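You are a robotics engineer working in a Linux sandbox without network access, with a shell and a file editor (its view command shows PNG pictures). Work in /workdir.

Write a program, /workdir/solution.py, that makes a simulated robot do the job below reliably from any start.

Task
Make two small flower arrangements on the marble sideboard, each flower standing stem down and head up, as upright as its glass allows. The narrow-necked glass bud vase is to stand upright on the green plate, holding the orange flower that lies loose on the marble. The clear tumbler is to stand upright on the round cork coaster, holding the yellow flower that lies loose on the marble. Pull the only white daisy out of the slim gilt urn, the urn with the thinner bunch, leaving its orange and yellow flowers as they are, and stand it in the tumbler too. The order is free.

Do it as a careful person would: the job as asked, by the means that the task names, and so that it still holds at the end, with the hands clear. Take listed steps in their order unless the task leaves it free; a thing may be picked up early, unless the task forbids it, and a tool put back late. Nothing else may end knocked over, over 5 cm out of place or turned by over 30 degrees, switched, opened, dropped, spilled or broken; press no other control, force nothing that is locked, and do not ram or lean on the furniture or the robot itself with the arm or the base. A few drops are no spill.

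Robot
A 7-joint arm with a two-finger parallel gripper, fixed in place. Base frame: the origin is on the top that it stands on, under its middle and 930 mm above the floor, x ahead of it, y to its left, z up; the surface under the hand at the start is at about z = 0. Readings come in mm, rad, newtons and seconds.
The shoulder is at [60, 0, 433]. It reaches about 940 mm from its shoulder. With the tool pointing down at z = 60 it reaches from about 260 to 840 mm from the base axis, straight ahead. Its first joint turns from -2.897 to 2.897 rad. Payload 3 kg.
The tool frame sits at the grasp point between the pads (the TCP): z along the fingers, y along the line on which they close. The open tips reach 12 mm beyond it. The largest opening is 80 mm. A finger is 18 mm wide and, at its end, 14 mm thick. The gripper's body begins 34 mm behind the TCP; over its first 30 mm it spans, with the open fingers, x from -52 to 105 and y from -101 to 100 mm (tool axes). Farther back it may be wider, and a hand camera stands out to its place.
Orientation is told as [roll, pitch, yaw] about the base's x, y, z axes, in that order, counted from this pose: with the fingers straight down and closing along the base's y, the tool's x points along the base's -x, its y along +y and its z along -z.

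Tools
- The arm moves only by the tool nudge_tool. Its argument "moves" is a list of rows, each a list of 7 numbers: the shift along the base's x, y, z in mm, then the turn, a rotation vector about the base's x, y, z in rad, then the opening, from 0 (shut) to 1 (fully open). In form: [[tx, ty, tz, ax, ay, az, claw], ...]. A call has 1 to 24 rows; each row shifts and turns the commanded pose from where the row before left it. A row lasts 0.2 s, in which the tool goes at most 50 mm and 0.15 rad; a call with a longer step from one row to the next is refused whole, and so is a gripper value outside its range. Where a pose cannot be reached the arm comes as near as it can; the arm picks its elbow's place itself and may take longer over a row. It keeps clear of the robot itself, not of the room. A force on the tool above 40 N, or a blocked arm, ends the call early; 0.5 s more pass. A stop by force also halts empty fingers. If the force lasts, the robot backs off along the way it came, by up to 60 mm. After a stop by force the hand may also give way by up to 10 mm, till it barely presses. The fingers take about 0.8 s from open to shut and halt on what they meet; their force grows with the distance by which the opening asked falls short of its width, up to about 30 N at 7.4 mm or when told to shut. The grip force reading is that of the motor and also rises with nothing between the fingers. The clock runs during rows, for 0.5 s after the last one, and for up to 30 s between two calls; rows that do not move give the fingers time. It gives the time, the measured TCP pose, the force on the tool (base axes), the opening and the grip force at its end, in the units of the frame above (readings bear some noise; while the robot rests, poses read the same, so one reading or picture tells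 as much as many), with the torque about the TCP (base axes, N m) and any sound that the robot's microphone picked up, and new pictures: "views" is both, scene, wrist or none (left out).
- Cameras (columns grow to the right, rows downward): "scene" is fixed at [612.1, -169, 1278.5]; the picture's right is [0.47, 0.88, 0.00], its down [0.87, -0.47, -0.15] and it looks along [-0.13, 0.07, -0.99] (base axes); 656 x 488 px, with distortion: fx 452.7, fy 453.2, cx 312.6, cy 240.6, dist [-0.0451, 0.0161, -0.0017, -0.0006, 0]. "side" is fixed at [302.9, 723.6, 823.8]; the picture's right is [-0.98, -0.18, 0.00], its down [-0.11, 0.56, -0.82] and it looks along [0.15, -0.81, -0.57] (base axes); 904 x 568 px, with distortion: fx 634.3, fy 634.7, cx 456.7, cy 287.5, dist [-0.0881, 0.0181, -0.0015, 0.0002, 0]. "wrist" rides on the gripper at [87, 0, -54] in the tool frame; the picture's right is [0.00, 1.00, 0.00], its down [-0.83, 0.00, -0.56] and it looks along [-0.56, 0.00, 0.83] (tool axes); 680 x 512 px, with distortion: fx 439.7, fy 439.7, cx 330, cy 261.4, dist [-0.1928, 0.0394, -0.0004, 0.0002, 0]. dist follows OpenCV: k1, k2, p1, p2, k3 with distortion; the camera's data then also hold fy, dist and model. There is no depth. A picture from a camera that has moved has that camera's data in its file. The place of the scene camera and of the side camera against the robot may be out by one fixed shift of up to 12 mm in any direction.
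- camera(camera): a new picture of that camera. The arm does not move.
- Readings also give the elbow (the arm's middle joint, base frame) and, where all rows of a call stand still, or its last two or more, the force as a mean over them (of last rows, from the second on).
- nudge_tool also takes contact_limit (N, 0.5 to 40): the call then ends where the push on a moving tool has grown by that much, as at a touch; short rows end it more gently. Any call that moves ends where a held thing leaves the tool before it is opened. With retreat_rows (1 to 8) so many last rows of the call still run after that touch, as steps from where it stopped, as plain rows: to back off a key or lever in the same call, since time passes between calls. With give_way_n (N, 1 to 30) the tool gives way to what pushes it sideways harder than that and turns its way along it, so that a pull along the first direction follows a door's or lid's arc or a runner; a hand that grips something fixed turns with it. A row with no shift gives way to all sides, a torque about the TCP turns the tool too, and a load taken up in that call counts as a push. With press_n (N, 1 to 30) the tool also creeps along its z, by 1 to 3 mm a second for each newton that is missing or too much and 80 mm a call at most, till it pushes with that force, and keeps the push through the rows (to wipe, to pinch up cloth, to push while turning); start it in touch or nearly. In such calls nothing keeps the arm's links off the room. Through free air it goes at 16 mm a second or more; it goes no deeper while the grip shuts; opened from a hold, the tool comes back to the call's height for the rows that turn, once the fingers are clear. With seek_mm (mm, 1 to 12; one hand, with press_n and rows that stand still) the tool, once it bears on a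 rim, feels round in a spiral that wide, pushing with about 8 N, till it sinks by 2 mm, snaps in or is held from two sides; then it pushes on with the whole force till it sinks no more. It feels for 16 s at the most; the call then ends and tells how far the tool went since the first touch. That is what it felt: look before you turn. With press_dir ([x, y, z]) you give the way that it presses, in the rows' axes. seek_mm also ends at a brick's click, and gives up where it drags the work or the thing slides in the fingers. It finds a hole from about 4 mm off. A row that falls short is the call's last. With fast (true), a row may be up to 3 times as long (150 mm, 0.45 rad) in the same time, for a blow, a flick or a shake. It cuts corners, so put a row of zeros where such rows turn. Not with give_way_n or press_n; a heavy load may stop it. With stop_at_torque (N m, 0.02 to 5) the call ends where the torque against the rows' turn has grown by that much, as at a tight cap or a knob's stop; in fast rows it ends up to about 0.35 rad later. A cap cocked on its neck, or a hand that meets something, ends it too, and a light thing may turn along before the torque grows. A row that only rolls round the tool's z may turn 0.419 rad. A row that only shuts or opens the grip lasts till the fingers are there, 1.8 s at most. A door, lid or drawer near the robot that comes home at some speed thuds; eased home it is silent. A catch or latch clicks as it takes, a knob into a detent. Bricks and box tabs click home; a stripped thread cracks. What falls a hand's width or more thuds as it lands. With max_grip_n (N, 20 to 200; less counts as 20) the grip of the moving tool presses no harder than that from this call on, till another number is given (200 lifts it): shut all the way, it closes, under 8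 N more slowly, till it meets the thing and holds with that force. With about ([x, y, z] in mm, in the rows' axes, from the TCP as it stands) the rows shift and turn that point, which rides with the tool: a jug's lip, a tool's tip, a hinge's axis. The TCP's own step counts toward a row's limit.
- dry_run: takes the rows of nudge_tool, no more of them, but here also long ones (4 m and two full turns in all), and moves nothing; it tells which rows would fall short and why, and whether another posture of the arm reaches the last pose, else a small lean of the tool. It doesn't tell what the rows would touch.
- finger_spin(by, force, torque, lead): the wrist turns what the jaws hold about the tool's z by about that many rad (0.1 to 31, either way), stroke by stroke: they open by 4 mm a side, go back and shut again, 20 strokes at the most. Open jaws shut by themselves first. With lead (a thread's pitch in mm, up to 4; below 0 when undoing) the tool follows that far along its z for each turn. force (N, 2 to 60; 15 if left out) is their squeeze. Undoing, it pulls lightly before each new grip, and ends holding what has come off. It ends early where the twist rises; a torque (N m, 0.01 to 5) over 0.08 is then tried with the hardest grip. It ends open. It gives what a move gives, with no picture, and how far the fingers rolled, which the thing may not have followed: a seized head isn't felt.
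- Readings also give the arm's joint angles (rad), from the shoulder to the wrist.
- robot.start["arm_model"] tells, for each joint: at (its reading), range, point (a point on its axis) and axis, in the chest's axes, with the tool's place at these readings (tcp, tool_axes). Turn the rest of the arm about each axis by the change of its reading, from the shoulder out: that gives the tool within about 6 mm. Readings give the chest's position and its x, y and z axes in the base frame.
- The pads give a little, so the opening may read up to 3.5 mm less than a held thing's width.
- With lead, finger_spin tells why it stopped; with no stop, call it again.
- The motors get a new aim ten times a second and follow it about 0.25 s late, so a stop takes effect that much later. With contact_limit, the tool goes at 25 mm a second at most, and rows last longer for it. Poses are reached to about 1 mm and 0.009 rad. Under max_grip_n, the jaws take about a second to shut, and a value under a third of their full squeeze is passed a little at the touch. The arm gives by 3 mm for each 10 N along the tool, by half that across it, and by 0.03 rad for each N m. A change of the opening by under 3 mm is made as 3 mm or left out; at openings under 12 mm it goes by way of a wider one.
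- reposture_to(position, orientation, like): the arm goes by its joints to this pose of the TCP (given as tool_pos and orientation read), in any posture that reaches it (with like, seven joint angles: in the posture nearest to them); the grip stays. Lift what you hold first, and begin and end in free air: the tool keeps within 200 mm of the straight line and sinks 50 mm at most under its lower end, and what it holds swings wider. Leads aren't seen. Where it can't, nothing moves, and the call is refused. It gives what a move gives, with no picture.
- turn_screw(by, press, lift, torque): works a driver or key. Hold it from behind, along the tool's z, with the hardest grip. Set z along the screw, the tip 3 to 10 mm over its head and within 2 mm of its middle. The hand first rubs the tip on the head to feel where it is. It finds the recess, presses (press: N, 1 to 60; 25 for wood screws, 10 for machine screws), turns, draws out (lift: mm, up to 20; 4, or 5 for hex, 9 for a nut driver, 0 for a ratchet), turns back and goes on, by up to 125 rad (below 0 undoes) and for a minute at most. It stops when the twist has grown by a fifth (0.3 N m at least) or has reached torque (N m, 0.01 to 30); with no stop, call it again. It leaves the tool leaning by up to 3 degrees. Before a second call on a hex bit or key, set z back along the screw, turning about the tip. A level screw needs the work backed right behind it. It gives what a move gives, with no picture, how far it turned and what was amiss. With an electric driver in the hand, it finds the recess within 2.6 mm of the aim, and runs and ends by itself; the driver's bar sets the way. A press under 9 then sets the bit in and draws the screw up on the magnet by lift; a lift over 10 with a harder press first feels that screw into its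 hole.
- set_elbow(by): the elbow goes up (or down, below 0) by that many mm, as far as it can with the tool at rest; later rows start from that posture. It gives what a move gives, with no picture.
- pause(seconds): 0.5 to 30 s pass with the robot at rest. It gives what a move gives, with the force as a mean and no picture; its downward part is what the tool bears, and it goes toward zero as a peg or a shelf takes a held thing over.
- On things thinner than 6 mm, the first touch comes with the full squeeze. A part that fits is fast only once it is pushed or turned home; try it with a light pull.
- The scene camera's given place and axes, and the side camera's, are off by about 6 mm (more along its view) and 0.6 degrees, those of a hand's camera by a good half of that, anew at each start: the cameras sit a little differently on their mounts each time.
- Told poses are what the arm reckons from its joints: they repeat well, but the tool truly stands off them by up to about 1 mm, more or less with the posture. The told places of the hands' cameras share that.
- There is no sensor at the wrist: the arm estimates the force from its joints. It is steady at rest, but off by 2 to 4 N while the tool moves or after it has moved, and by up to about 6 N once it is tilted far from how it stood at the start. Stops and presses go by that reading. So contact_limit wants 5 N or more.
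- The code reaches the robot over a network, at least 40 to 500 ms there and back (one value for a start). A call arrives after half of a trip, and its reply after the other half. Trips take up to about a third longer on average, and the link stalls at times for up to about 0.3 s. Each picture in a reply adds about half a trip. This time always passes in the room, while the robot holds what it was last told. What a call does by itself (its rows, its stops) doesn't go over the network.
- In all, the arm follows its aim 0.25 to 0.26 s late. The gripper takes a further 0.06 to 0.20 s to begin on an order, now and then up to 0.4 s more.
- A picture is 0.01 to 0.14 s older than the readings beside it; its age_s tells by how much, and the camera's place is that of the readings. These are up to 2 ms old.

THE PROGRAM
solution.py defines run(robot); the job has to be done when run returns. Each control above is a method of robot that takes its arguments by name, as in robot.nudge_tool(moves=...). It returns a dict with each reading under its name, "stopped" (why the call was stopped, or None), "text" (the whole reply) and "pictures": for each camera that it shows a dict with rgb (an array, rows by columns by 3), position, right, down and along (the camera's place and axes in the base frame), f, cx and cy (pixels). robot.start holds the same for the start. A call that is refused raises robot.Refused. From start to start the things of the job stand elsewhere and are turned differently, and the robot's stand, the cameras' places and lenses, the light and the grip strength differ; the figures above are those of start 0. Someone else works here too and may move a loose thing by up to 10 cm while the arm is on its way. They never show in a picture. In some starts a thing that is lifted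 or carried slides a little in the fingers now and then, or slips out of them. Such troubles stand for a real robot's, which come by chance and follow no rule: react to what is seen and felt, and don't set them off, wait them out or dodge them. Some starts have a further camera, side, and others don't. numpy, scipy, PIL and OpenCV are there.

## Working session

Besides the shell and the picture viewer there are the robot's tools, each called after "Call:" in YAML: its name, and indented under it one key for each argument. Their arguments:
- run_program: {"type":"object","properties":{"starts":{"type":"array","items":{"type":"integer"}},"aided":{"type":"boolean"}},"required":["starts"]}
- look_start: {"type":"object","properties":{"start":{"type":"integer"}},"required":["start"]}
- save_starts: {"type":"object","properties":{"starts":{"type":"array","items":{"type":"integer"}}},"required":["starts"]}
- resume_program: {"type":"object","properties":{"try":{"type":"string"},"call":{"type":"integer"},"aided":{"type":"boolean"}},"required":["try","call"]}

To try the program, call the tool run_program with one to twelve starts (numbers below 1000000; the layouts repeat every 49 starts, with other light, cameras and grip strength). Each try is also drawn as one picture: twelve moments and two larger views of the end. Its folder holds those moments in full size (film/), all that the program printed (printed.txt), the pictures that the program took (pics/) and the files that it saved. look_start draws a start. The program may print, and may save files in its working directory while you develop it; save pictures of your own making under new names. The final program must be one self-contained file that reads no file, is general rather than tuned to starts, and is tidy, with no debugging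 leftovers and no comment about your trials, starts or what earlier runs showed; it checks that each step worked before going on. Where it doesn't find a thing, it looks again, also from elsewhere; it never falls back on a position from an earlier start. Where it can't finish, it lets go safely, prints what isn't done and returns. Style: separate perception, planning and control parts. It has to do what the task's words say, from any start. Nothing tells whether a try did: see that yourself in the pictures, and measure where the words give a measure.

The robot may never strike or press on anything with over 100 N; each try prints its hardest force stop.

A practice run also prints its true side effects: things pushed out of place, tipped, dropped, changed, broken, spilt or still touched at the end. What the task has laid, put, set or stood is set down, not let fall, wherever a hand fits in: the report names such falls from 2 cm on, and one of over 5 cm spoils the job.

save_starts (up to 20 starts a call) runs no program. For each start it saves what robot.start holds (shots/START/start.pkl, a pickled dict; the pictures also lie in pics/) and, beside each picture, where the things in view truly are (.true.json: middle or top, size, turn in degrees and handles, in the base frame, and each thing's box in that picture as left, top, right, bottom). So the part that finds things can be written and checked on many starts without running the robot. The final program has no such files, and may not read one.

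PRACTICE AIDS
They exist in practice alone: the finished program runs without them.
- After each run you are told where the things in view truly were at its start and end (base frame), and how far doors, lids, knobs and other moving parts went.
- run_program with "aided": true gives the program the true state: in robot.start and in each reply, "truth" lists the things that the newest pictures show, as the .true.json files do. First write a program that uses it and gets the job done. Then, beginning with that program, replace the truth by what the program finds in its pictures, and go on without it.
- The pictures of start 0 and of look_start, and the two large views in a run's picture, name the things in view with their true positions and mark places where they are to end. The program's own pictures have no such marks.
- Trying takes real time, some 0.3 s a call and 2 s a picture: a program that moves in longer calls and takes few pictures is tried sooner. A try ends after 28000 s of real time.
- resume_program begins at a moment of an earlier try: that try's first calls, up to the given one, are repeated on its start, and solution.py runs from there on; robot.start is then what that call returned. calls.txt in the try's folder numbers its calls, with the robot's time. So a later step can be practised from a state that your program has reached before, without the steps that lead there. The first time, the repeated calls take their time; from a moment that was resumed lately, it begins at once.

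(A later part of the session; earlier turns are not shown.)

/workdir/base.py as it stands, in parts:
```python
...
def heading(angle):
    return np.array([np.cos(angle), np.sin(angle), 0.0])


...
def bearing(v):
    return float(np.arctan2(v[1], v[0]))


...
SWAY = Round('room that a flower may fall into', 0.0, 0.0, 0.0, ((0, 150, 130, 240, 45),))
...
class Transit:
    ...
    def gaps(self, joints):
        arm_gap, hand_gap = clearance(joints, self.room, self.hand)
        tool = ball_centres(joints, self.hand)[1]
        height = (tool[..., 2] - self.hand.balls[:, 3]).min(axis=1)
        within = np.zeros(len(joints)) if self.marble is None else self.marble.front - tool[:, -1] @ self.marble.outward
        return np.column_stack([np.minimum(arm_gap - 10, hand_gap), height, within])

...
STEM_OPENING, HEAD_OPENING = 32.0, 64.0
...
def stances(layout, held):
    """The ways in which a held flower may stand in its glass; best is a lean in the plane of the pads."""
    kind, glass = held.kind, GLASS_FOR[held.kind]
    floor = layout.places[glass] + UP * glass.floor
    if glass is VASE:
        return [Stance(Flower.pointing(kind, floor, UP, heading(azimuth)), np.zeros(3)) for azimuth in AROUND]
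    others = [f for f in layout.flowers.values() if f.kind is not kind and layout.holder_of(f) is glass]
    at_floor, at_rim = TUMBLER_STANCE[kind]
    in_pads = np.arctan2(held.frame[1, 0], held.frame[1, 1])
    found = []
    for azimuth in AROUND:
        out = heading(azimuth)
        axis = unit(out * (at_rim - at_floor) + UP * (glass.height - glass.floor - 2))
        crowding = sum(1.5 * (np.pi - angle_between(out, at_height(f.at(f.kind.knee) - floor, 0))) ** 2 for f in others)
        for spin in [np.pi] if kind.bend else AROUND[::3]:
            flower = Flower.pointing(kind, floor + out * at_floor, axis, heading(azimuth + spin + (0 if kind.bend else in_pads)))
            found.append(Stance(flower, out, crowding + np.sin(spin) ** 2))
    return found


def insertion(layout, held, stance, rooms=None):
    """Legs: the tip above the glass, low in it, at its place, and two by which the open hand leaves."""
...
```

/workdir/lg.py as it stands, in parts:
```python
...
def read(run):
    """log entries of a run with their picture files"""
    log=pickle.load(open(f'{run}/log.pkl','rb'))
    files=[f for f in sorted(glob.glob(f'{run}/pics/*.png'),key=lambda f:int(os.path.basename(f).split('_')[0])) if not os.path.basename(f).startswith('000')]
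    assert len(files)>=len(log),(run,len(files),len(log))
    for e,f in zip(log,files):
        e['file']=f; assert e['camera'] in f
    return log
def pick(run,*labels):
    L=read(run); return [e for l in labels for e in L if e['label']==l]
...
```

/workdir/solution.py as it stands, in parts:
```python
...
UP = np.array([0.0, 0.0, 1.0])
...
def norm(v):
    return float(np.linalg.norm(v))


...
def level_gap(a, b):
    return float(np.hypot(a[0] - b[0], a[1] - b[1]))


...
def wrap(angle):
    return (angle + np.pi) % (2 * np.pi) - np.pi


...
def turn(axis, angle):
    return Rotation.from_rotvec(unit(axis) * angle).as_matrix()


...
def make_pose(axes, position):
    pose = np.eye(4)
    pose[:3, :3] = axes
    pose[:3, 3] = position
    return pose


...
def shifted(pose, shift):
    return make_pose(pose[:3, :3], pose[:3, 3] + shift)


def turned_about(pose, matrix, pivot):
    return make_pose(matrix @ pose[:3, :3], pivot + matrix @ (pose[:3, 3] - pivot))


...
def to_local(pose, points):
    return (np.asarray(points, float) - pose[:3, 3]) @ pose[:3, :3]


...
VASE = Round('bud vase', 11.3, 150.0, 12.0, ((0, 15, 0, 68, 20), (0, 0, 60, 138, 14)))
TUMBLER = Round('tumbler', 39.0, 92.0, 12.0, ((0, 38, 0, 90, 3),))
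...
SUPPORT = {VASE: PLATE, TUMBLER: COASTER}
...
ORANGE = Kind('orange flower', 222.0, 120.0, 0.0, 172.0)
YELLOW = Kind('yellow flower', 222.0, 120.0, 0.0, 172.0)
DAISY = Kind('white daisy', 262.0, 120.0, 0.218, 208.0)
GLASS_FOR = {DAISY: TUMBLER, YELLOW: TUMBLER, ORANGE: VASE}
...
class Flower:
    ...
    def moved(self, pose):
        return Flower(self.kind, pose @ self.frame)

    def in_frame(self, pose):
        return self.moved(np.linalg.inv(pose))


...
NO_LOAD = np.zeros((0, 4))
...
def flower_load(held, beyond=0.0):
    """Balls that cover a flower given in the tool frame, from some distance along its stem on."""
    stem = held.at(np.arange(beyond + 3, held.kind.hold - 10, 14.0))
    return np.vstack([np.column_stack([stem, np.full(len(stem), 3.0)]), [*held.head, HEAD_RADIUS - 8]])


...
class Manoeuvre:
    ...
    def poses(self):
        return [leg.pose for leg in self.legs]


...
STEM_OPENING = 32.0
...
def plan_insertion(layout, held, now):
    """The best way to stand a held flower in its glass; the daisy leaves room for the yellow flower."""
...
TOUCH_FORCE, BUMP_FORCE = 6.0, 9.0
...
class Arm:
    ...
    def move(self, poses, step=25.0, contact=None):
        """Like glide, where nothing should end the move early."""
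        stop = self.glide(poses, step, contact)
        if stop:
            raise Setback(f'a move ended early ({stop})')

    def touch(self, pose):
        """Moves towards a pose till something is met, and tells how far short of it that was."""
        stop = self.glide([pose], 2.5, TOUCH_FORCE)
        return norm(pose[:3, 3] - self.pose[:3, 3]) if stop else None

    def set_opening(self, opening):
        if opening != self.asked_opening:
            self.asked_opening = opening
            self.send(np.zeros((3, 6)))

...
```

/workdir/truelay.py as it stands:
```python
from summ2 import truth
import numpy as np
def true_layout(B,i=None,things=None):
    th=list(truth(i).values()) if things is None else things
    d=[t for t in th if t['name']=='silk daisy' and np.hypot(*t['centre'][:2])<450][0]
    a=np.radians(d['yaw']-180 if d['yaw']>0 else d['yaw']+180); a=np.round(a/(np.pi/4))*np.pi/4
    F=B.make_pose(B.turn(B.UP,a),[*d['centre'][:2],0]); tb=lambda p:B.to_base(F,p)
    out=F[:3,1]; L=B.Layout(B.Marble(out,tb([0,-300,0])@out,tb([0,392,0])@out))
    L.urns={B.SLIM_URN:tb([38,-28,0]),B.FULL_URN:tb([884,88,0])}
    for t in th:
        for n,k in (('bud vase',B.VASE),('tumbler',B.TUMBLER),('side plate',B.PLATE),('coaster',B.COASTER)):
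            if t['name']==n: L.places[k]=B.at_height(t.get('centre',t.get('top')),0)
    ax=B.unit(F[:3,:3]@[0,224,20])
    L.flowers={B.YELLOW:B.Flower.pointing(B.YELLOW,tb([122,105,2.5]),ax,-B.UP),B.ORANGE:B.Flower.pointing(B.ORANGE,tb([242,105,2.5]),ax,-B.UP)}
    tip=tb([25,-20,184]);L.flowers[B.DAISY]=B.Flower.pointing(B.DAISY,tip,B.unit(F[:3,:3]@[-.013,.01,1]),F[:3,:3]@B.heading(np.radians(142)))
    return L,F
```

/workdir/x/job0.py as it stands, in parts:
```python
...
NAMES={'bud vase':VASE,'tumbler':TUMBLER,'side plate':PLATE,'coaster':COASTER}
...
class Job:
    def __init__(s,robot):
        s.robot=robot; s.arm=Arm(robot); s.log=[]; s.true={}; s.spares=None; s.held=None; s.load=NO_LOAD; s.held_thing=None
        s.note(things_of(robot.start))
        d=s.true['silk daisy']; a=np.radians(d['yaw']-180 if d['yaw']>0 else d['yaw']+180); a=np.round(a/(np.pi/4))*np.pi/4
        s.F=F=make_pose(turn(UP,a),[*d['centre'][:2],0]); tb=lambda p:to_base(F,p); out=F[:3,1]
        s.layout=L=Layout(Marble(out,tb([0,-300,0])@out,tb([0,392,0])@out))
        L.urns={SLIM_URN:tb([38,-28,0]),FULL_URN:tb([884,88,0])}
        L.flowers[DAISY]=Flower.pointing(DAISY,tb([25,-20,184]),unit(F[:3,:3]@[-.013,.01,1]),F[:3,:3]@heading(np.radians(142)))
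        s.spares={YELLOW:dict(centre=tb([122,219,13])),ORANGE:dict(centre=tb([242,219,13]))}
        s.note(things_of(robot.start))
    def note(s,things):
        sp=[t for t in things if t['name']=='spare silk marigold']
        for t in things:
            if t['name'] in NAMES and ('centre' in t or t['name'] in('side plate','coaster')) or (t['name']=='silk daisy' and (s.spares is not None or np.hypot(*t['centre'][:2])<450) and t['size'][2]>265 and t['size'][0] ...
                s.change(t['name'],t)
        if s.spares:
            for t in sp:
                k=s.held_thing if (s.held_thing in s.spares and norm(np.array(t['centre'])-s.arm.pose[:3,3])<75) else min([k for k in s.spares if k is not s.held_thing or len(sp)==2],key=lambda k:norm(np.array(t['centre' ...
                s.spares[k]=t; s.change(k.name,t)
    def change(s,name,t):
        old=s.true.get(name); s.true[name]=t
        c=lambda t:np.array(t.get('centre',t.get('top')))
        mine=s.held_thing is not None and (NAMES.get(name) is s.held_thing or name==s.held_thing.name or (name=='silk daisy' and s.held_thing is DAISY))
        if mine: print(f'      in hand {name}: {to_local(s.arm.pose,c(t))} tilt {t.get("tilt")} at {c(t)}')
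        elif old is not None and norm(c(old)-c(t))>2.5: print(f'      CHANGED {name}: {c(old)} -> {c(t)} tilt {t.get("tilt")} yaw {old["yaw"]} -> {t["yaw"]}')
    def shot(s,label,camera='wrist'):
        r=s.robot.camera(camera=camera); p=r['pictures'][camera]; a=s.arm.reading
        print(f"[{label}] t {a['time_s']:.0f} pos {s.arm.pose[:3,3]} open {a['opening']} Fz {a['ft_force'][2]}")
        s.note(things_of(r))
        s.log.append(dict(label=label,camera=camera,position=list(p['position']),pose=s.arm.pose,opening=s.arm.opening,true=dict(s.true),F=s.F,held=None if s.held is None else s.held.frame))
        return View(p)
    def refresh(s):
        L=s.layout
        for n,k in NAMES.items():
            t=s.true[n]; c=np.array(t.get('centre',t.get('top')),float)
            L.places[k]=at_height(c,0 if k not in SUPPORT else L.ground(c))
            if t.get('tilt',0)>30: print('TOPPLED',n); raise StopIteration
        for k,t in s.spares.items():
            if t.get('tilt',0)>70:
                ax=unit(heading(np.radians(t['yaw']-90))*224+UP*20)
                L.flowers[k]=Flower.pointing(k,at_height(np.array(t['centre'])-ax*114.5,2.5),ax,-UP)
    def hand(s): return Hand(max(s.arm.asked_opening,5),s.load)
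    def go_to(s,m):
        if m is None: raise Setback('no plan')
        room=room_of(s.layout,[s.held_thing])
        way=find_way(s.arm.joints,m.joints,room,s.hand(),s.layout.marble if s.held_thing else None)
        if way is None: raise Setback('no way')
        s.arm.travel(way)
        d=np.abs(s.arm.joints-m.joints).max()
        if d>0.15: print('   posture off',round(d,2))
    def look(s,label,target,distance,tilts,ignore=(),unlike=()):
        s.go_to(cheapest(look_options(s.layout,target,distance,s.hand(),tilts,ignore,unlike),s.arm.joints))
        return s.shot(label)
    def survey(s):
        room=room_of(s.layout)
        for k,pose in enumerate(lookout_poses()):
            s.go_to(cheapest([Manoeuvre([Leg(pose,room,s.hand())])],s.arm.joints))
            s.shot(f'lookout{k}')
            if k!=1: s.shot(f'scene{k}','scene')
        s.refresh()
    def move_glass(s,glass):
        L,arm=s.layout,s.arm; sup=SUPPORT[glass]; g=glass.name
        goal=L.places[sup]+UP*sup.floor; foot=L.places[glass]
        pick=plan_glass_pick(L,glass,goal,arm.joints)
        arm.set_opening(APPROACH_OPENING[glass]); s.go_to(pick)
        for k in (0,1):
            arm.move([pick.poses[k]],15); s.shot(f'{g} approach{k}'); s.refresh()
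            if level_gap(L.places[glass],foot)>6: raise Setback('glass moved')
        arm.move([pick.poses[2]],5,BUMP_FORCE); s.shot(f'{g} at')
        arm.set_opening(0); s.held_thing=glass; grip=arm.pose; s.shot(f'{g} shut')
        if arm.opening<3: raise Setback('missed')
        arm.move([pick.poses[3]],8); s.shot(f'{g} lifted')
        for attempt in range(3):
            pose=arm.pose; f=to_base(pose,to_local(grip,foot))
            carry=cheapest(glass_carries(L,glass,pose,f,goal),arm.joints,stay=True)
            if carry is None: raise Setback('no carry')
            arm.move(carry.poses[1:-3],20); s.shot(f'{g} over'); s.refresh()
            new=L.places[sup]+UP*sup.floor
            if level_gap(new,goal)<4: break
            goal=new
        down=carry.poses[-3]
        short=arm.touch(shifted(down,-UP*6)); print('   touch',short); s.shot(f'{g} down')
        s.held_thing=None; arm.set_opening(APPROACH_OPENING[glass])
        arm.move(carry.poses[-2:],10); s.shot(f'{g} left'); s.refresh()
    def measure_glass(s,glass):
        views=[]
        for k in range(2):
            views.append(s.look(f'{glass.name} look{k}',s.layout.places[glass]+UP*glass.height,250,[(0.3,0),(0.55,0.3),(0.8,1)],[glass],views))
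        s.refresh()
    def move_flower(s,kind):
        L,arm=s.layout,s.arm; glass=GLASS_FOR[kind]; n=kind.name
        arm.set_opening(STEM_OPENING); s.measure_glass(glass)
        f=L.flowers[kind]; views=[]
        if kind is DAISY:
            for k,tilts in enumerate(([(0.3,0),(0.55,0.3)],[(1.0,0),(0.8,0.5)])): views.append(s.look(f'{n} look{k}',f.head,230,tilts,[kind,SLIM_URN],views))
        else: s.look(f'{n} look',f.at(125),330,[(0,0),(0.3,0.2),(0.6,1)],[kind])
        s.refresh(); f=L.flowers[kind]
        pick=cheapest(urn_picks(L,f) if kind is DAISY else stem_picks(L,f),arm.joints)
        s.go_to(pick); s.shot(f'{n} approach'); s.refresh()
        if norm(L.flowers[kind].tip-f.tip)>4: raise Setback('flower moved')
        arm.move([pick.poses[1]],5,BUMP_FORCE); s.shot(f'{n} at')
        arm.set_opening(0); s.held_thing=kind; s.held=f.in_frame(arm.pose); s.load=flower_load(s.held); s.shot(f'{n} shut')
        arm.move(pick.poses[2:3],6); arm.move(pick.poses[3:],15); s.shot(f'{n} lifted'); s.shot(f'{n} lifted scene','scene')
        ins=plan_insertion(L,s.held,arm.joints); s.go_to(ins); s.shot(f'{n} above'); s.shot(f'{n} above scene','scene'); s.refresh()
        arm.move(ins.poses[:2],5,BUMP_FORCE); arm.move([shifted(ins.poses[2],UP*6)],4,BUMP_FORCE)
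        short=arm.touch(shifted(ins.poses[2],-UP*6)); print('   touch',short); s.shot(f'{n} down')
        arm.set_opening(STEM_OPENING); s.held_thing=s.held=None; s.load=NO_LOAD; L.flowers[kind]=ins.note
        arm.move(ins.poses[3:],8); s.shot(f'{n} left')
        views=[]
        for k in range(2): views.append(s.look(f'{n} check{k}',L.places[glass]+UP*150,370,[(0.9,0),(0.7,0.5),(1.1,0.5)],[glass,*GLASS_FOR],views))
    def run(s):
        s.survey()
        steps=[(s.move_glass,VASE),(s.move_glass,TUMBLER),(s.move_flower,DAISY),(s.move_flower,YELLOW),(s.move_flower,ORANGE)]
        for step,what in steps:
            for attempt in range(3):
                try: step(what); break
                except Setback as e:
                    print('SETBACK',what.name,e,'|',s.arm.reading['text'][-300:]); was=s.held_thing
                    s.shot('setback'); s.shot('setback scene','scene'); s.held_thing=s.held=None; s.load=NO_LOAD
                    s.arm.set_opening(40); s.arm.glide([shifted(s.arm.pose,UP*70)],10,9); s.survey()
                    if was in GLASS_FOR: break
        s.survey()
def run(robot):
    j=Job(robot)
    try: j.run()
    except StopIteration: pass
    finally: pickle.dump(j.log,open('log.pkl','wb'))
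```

```bash
cd /workdir; python3 - <<'EOF'
p='src/36_moves.py';s=open(p).read()
s=s.replace("    in_pads = np.arctan2(held.frame[1, 0], held.frame[1, 1])\n","    fingers = 0.0 if kind.bend else bearing(held.frame[2, :2])\n")
s=s.replace("heading(azimuth + spin + (0 if kind.bend else in_pads)))","heading(azimuth + spin - fingers))")
s=s.replace("crowding + np.sin(spin) ** 2))","crowding + (0 if others else 1.2 * (1 - np.cos(spin)))))")
s=s.replace("best is a lean in the plane of the pads.","the first one leans away from the hand.")
open(p,'w').write(s)
p='src/34_search.py';s=open(p).read()
s=s.replace("""        within = np.zeros(len(joints)) if self.marble is None else self.marble.front - tool[:, -1] @ self.marble.outward
""","""        within = self.marble.front - tool[:, -1] @ self.marble.outward if self.marble else np.full(len(joints), 1e3)
""")
open(p,'w').write(s)
EOF
cat src/[0-4]*.py > base.py; python3 feas.py -v 0; (python3 feas.py $(seq 0 24) > f1.txt &  python3 feas.py $(seq 25 48) > f2.txt; wait); cat f1.txt f2.txt | sed 's/start//; s/vase.*yell/ y/; s/whit....//; s/oran....//' | paste - - 
```

```text
    bud vase cost 1.0 arm 61 hand 34 jm 0.77 q4 2.22 az -120 tilt 55 way 2 1.4 t 0.3 0.0
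       carry cost 0.1 arm 50 hand 31 jm 0.67 q4 1.12 az -120 tilt 55 h 40
    tumbler cost 1.7 arm 39 hand 38 jm 0.28 q4 1.08 az -57 tilt 45 way 8 3.2 t 0.4 0.1
       carry cost 0.5 arm 42 hand 57 jm 0.33 q4 1.13 az -57 tilt 45 h 40
    yellow cost 0.5 arm 53 hand 31 jm 0.39 q4 2.36 az 90 tilt 5 way 6 3.3 t 0.1 0.8
    in cost 1.0 arm 43 hand 33 jm 0.77 q4 1.98 az -60 tilt 79 way 6 5.2 t 0.2 0.2
    white cost 2.1 arm 56 hand 21 jm 0.59 q4 1.89 az 150 tilt 48 way 3 2.6 t 0.0 0.7
    in cost 1.0 arm 47 hand 30 jm 0.37 q4 2.39 az -53 tilt 65 way 6 4.5 t 0.1 1.0
    orange cost 0.8 arm 53 hand 23 jm 0.51 q4 2.41 az 90 tilt 5 way 5 4.2 t 0.0 0.8
    in cost 0.9 arm 48 hand 21 jm 0.72 q4 2.11 az -45 tilt 90 way 6 3.5 t 0.1 0.1
start 0: vase 1.0 h40 tumb 1.7 h40 yell 0.5 in 1.0(-60,1.0) whit 2.1 in 1.0(120,-0.9) oran 0.8 in 0.9(0,0.0) T 5
 0:  y 0.5 in 1.0(-60,1.0)  in 1.0(120,-0.9)  in 0.9(0,0.0) T 5	 1:  y 0.4 in 0.6(-60,1.0)  in 0.6(105,-0.9)  in 0.8(0,0.0) T 2
 2:  y 0.4 in 0.6(-105,1.0)  in 0.4(60,-0.9)  in 0.8(0,0.0) T 1	 3:  y 3.0 in 1.1(-105,1.0)  in 0.5(60,-0.9)  in 1.0(0,0.0) T 6
 4:  y 2.8 in 1.8(120,0.0)  in 5.5(-150,-0.9)  in 0.9(0,0.0) T 5	 5:  y 0.4 in 0.7(-120,1.0)  in 0.5(45,-0.9)  in 0.8(0,0.0) T 2
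 6:  y 0.3 in 0.5(-90,1.0)  in 0.3(90,-0.9)  in 0.8(0,0.0) T 2	 7:  y 0.4 in 0.5(-120,1.0)  in 0.3(60,-0.9)  in 0.8(0,0.0) T 1
 8:  y 0.5 in 0.6(-75,1.0)  in 0.4(90,-0.9)  in 0.9(0,0.0) T 2	 9:  y 0.4 in 0.5(-105,1.0)  in 0.3(75,-0.9)  in 0.8(0,0.0) T 2
 10:  y 0.4 in 0.6(-105,1.0)  in 0.3(75,-0.9)  in 0.8(0,0.0) T 2	 11:  y 0.4 in 0.7(-90,1.0)  in 0.7(75,-0.9)  in 0.8(0,0.0) T 2
 12:  y 0.4 in 0.6(-120,1.0)  in 0.3(60,-0.9)  in 0.9(0,0.0) T 2	 13:  y 2.9 in 1.1(-60,1.0)  in 0.7(105,-0.9)  in 1.1(0,0.0) T 3
 14:  y 0.3 in 0.5(-90,1.0)  in 0.5(75,-0.9)  in 0.7(0,0.0) T 2	 15:  y 0.5 in 0.5(-120,1.0)  in 0.4(45,-0.9)  in 0.8(0,0.0) T 2
 16:  y 0.3 in 0.4(-30,1.0)  in 0.4(150,-0.9)  in 0.7(0,0.0) T 2	 17:  y 0.4 in 0.5(-60,1.0)  in 0.4(120,-0.9)  in 0.8(0,0.0) T 2
 18:  y 0.4 in 0.5(-120,1.0)  in 0.4(60,-0.9)  in 0.8(0,0.0) T 2	 19:  y 0.5 in 0.3(-15,1.0)  in 0.8(165,-0.9)  in 0.8(0,0.0) T 2
 20:  y 0.3 in 0.6(-75,1.0)  in 0.4(105,-0.9)  in 0.9(0,0.0) T 2	 21:  y 0.4 in 0.4(45,1.0)  in 0.4(-120,-0.9)  in 0.8(0,0.0) T 3
 22:  y 0.5 in 0.3(15,1.0)  in 0.6(-165,-0.9)  in 0.8(0,0.0) T 2	 23:  y 0.4 in 0.7(-105,1.0)  in 0.7(75,-0.9)  in 0.8(0,0.0) T 2
 24:  y 0.4 in 0.7(-90,1.0)  in 0.7(75,-0.9)  in 0.9(0,0.0) T 2	 25:  y 2.8 in 1.0(-90,1.0)  in 0.5(75,-0.9)  in 1.1(0,0.0) T 6
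 26:  y 0.4 in 0.5(-150,1.0)  in 0.3(30,-0.9)  in 0.8(0,0.0) T 1	 27:  y 0.4 in 0.5(-105,1.0)  in 0.4(75,-0.9)  in 0.8(0,0.0) T 1
 28:  y 0.3 in 0.5(-105,1.0)  in 0.3(75,-0.9)  in 0.8(0,0.0) T 2	 29:  y 0.4 in 0.6(-105,1.0)  in 0.5(60,-0.9)  in 0.7(0,0.0) T 2
 30:  y 0.4 in 0.5(-105,1.0)  in 0.5(60,-0.9)  in 0.8(0,0.0) T 2	 31:  y 0.4 in 0.5(-135,1.0)  in 0.3(45,-0.9)  in 0.8(0,0.0) T 2
 32:  y 0.5 in 0.8(-105,1.0)  in 0.7(45,-0.9)  in 0.8(0,0.0) T 2	 33:  y 3.1 in 1.2(-60,1.0)  in 0.6(105,-0.9)  in 1.1(0,0.0) T 3
 34:  y 2.8 in 1.0(-60,1.0)  in 0.8(105,-0.9)  in 1.1(0,0.0) T 3	 35:  y 0.4 in 0.6(-105,1.0)  in 0.5(60,-0.9)  in 0.8(0,0.0) T 2
 36:  y 0.4 in 0.5(-150,1.0)  in 0.3(30,-0.9)  in 0.8(0,0.0) T 1	 37:  y 0.5 in 0.9(-15,0.7)  in 2.2(120,-0.9)  in 0.8(0,0.0) T 4
 38:  y 0.4 in 0.5(-120,1.0)  in 0.4(45,-0.9)  in 0.8(0,0.0) T 1	 39:  y 0.4 in 0.5(-120,1.0)  in 0.4(45,-0.9)  in 0.8(0,0.0) T 1
 40:  y 2.8 in 1.0(-90,1.0)  in 0.6(90,-0.9)  in 1.2(0,0.0) T 7	 41:  y 0.5 in 0.6(-150,1.0)  in 0.3(30,-0.9)  in 0.8(0,0.0) T 2
 42:  y 3.1 in 1.8(-45,1.0)  in 1.2(105,-0.9)  in 1.1(0,0.0) T 9	 43:  y 0.5 in 0.6(-45,1.0)  in 0.5(120,-0.9)  in 0.8(0,0.0) T 2
 44:  y 0.4 in 0.7(-90,1.0)  in 0.6(75,-0.9)  in 0.8(0,0.0) T 2	 45:  y 0.5 in 0.5(-105,1.0)  in 0.3(75,-0.9)  in 0.8(0,0.0) T 2
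 46:  y 0.5 in 0.6(-105,1.0)  in 0.4(75,-0.9)  in 0.8(0,0.0) T 2	 47:  y 2.5 in 0.8(-45,1.0)  in 0.3(135,-0.9)  in 0.9(0,0.0) T 7
 48:  y 2.6 in 0.8(-45,1.0)  in 0.4(135,-0.9)  in 0.8(0,0.0) T 2	
```

```bash
cd /workdir; python3 - <<'EOF'
p='x/job0.py';s=open(p).read()
s=s.replace("if t['name'] in NAMES and ('centre' in t or t['name'] in('side plate','coaster')) or","if t['name'] in NAMES and ('centre' in t if NAMES[t['name']] in SUPPORT else True) or")
s=s.replace("elif old is not None and norm(c(old)-c(t))>2.5:","elif old is not None and (level_gap(c(old),c(t))>2.5 or abs(c(old)[2]-c(t)[2])>4.5):")
s=s.replace("s.spares={YELLOW:dict(centre=tb([122,219,13])),ORANGE:dict(centre=tb([242,219,13]))}","s.spares={YELLOW:dict(centre=tb([122,219,13])),ORANGE:dict(centre=tb([242,219,13]))}; s.done=set()")
s=s.replace("if t.get('tilt',0)>70:","if t.get('tilt',0)>70 and k is not s.held_thing:")
s=s.replace("; s.shot(f'{g} at')","").replace("; s.shot(f'{g} down')","; s.shot(f'{g} down')").replace("if k!=1: s.shot(f'scene{k}','scene')","if k==0: s.shot(f'scene{k}','scene')")
a=s.index("        arm.move([pick.poses[1]],5,BUMP_FORCE); s.shot(f'{n} at')");b=s.index("    def run(s):")
s=s[:a]+'''        arm.move([pick.poses[1]],5,BUMP_FORCE); s.shot(f'{n} at')
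        arm.set_opening(0); s.held_thing=kind; s.held=held0=f.in_frame(arm.pose); s.load=flower_load(s.held); s.shot(f'{n} shut')
        name='silk daisy' if kind is DAISY else n
        cen=lambda: to_local(arm.pose,s.true[name]['centre'])-[0,0,3]
        c0=cen()
        def update():
            c=cen(); ang=np.arctan2(c[0],c[2])-np.arctan2(c0[0],c0[2]); ds=norm(c[[0,2]])-norm(c0[[0,2]])
            h=held0.moved(make_pose(np.eye(3),-held0.upper_axis*ds)); M=turned_about(np.eye(4),turn([0,1,0],wrap(ang)),np.array([0,0,3.]))
            print(f'      slide {ds:.1f} turn {np.degrees(wrap(ang)):.1f}')
            if abs(ds)>1.5 or abs(wrap(ang))>0.025: s.held=h.moved(M)
        arm.move(pick.poses[2:3],6); arm.move(pick.poses[3:],15); s.shot(f'{n} lifted'); update()
        ins=plan_insertion(L,s.held,arm.joints); s.go_to(ins); s.shot(f'{n} above'); update(); s.refresh()
        ins=insertion(L,s.held,ins.note)
        arm.move(ins.poses[:2],5,BUMP_FORCE); s.shot(f'{n} low'); update()
        ins=insertion(L,s.held,ins.note)
        arm.move([shifted(ins.poses[2],UP*4)],4,BUMP_FORCE)
        short=arm.touch(shifted(ins.poses[2],-UP*6)); print('   touch',short); s.shot(f'{n} down'); update()
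        arm.set_opening(STEM_OPENING); s.held_thing=s.held=None; s.load=NO_LOAD; L.flowers[kind]=ins.note.flower
        arm.move(ins.poses[3:4],8); s.shot(f'{n} left'); print('   STANCE',n,s.true[name]['tilt'])
        arm.set_opening(HEAD_OPENING); arm.move(ins.poses[4:],15)
        if glass is TUMBLER: L.places[SWAY]=L.places[glass]
        views=[]
        for k in range(2): views.append(s.look(f'{n} check{k}',L.places[glass]+UP*150,390,[(0.8,0),(0.6,0.5),(1.0,0.5)],[glass,SWAY,*GLASS_FOR],views))
        print('   STANCE',{k:s.true[k]['tilt'] for k in ('silk daisy','yellow flower','orange flower')})
        if max(s.true[k]['tilt'] for k in ('silk daisy','yellow flower'))<20: L.places.pop(SWAY,None)
'''+s[b:]
s=s.replace("(s.move_flower,DAISY),(s.move_flower,YELLOW)","(s.move_flower,YELLOW),(s.move_flower,DAISY)")
s=s.replace("        ins=plan_insertion(L,s.held,arm.joints);","        L.places.pop(SWAY,None) if glass is TUMBLER else 0\n        ins=plan_insertion(L,s.held,arm.joints) or (L.places.pop(SWAY,None) is not None and plan_insertion(L,s.held,arm.joints)) or None;")
s=s.replace("        s.survey()\ndef run","        s.survey()\n        print('END',{k:s.true[k]['tilt'] for k in ('silk daisy','yellow flower','orange flower')})\ndef run")
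s=s.replace("[(0.3,0),(0.55,0.3),(0.8,1)],[glass],views)","[(0.3,0),(0.55,0.3),(0.8,1)],[glass,SWAY],views)")
s=s.replace("s.layout.places[glass]+UP*glass.height,250,","s.layout.places[glass]+UP*glass.height,250 if len(s.done)==0 or glass is VASE else 330,")
s=s.replace("        if glass is TUMBLER: L.places[SWAY]","        s.done.add(kind)\n        if glass is TUMBLER: L.places[SWAY]")
open(p,'w').write(s)
EOF
cat src/[0-4]*.py x/job0.py > solution.py; python3 -c "import solution"
```

```text
(no output)
```

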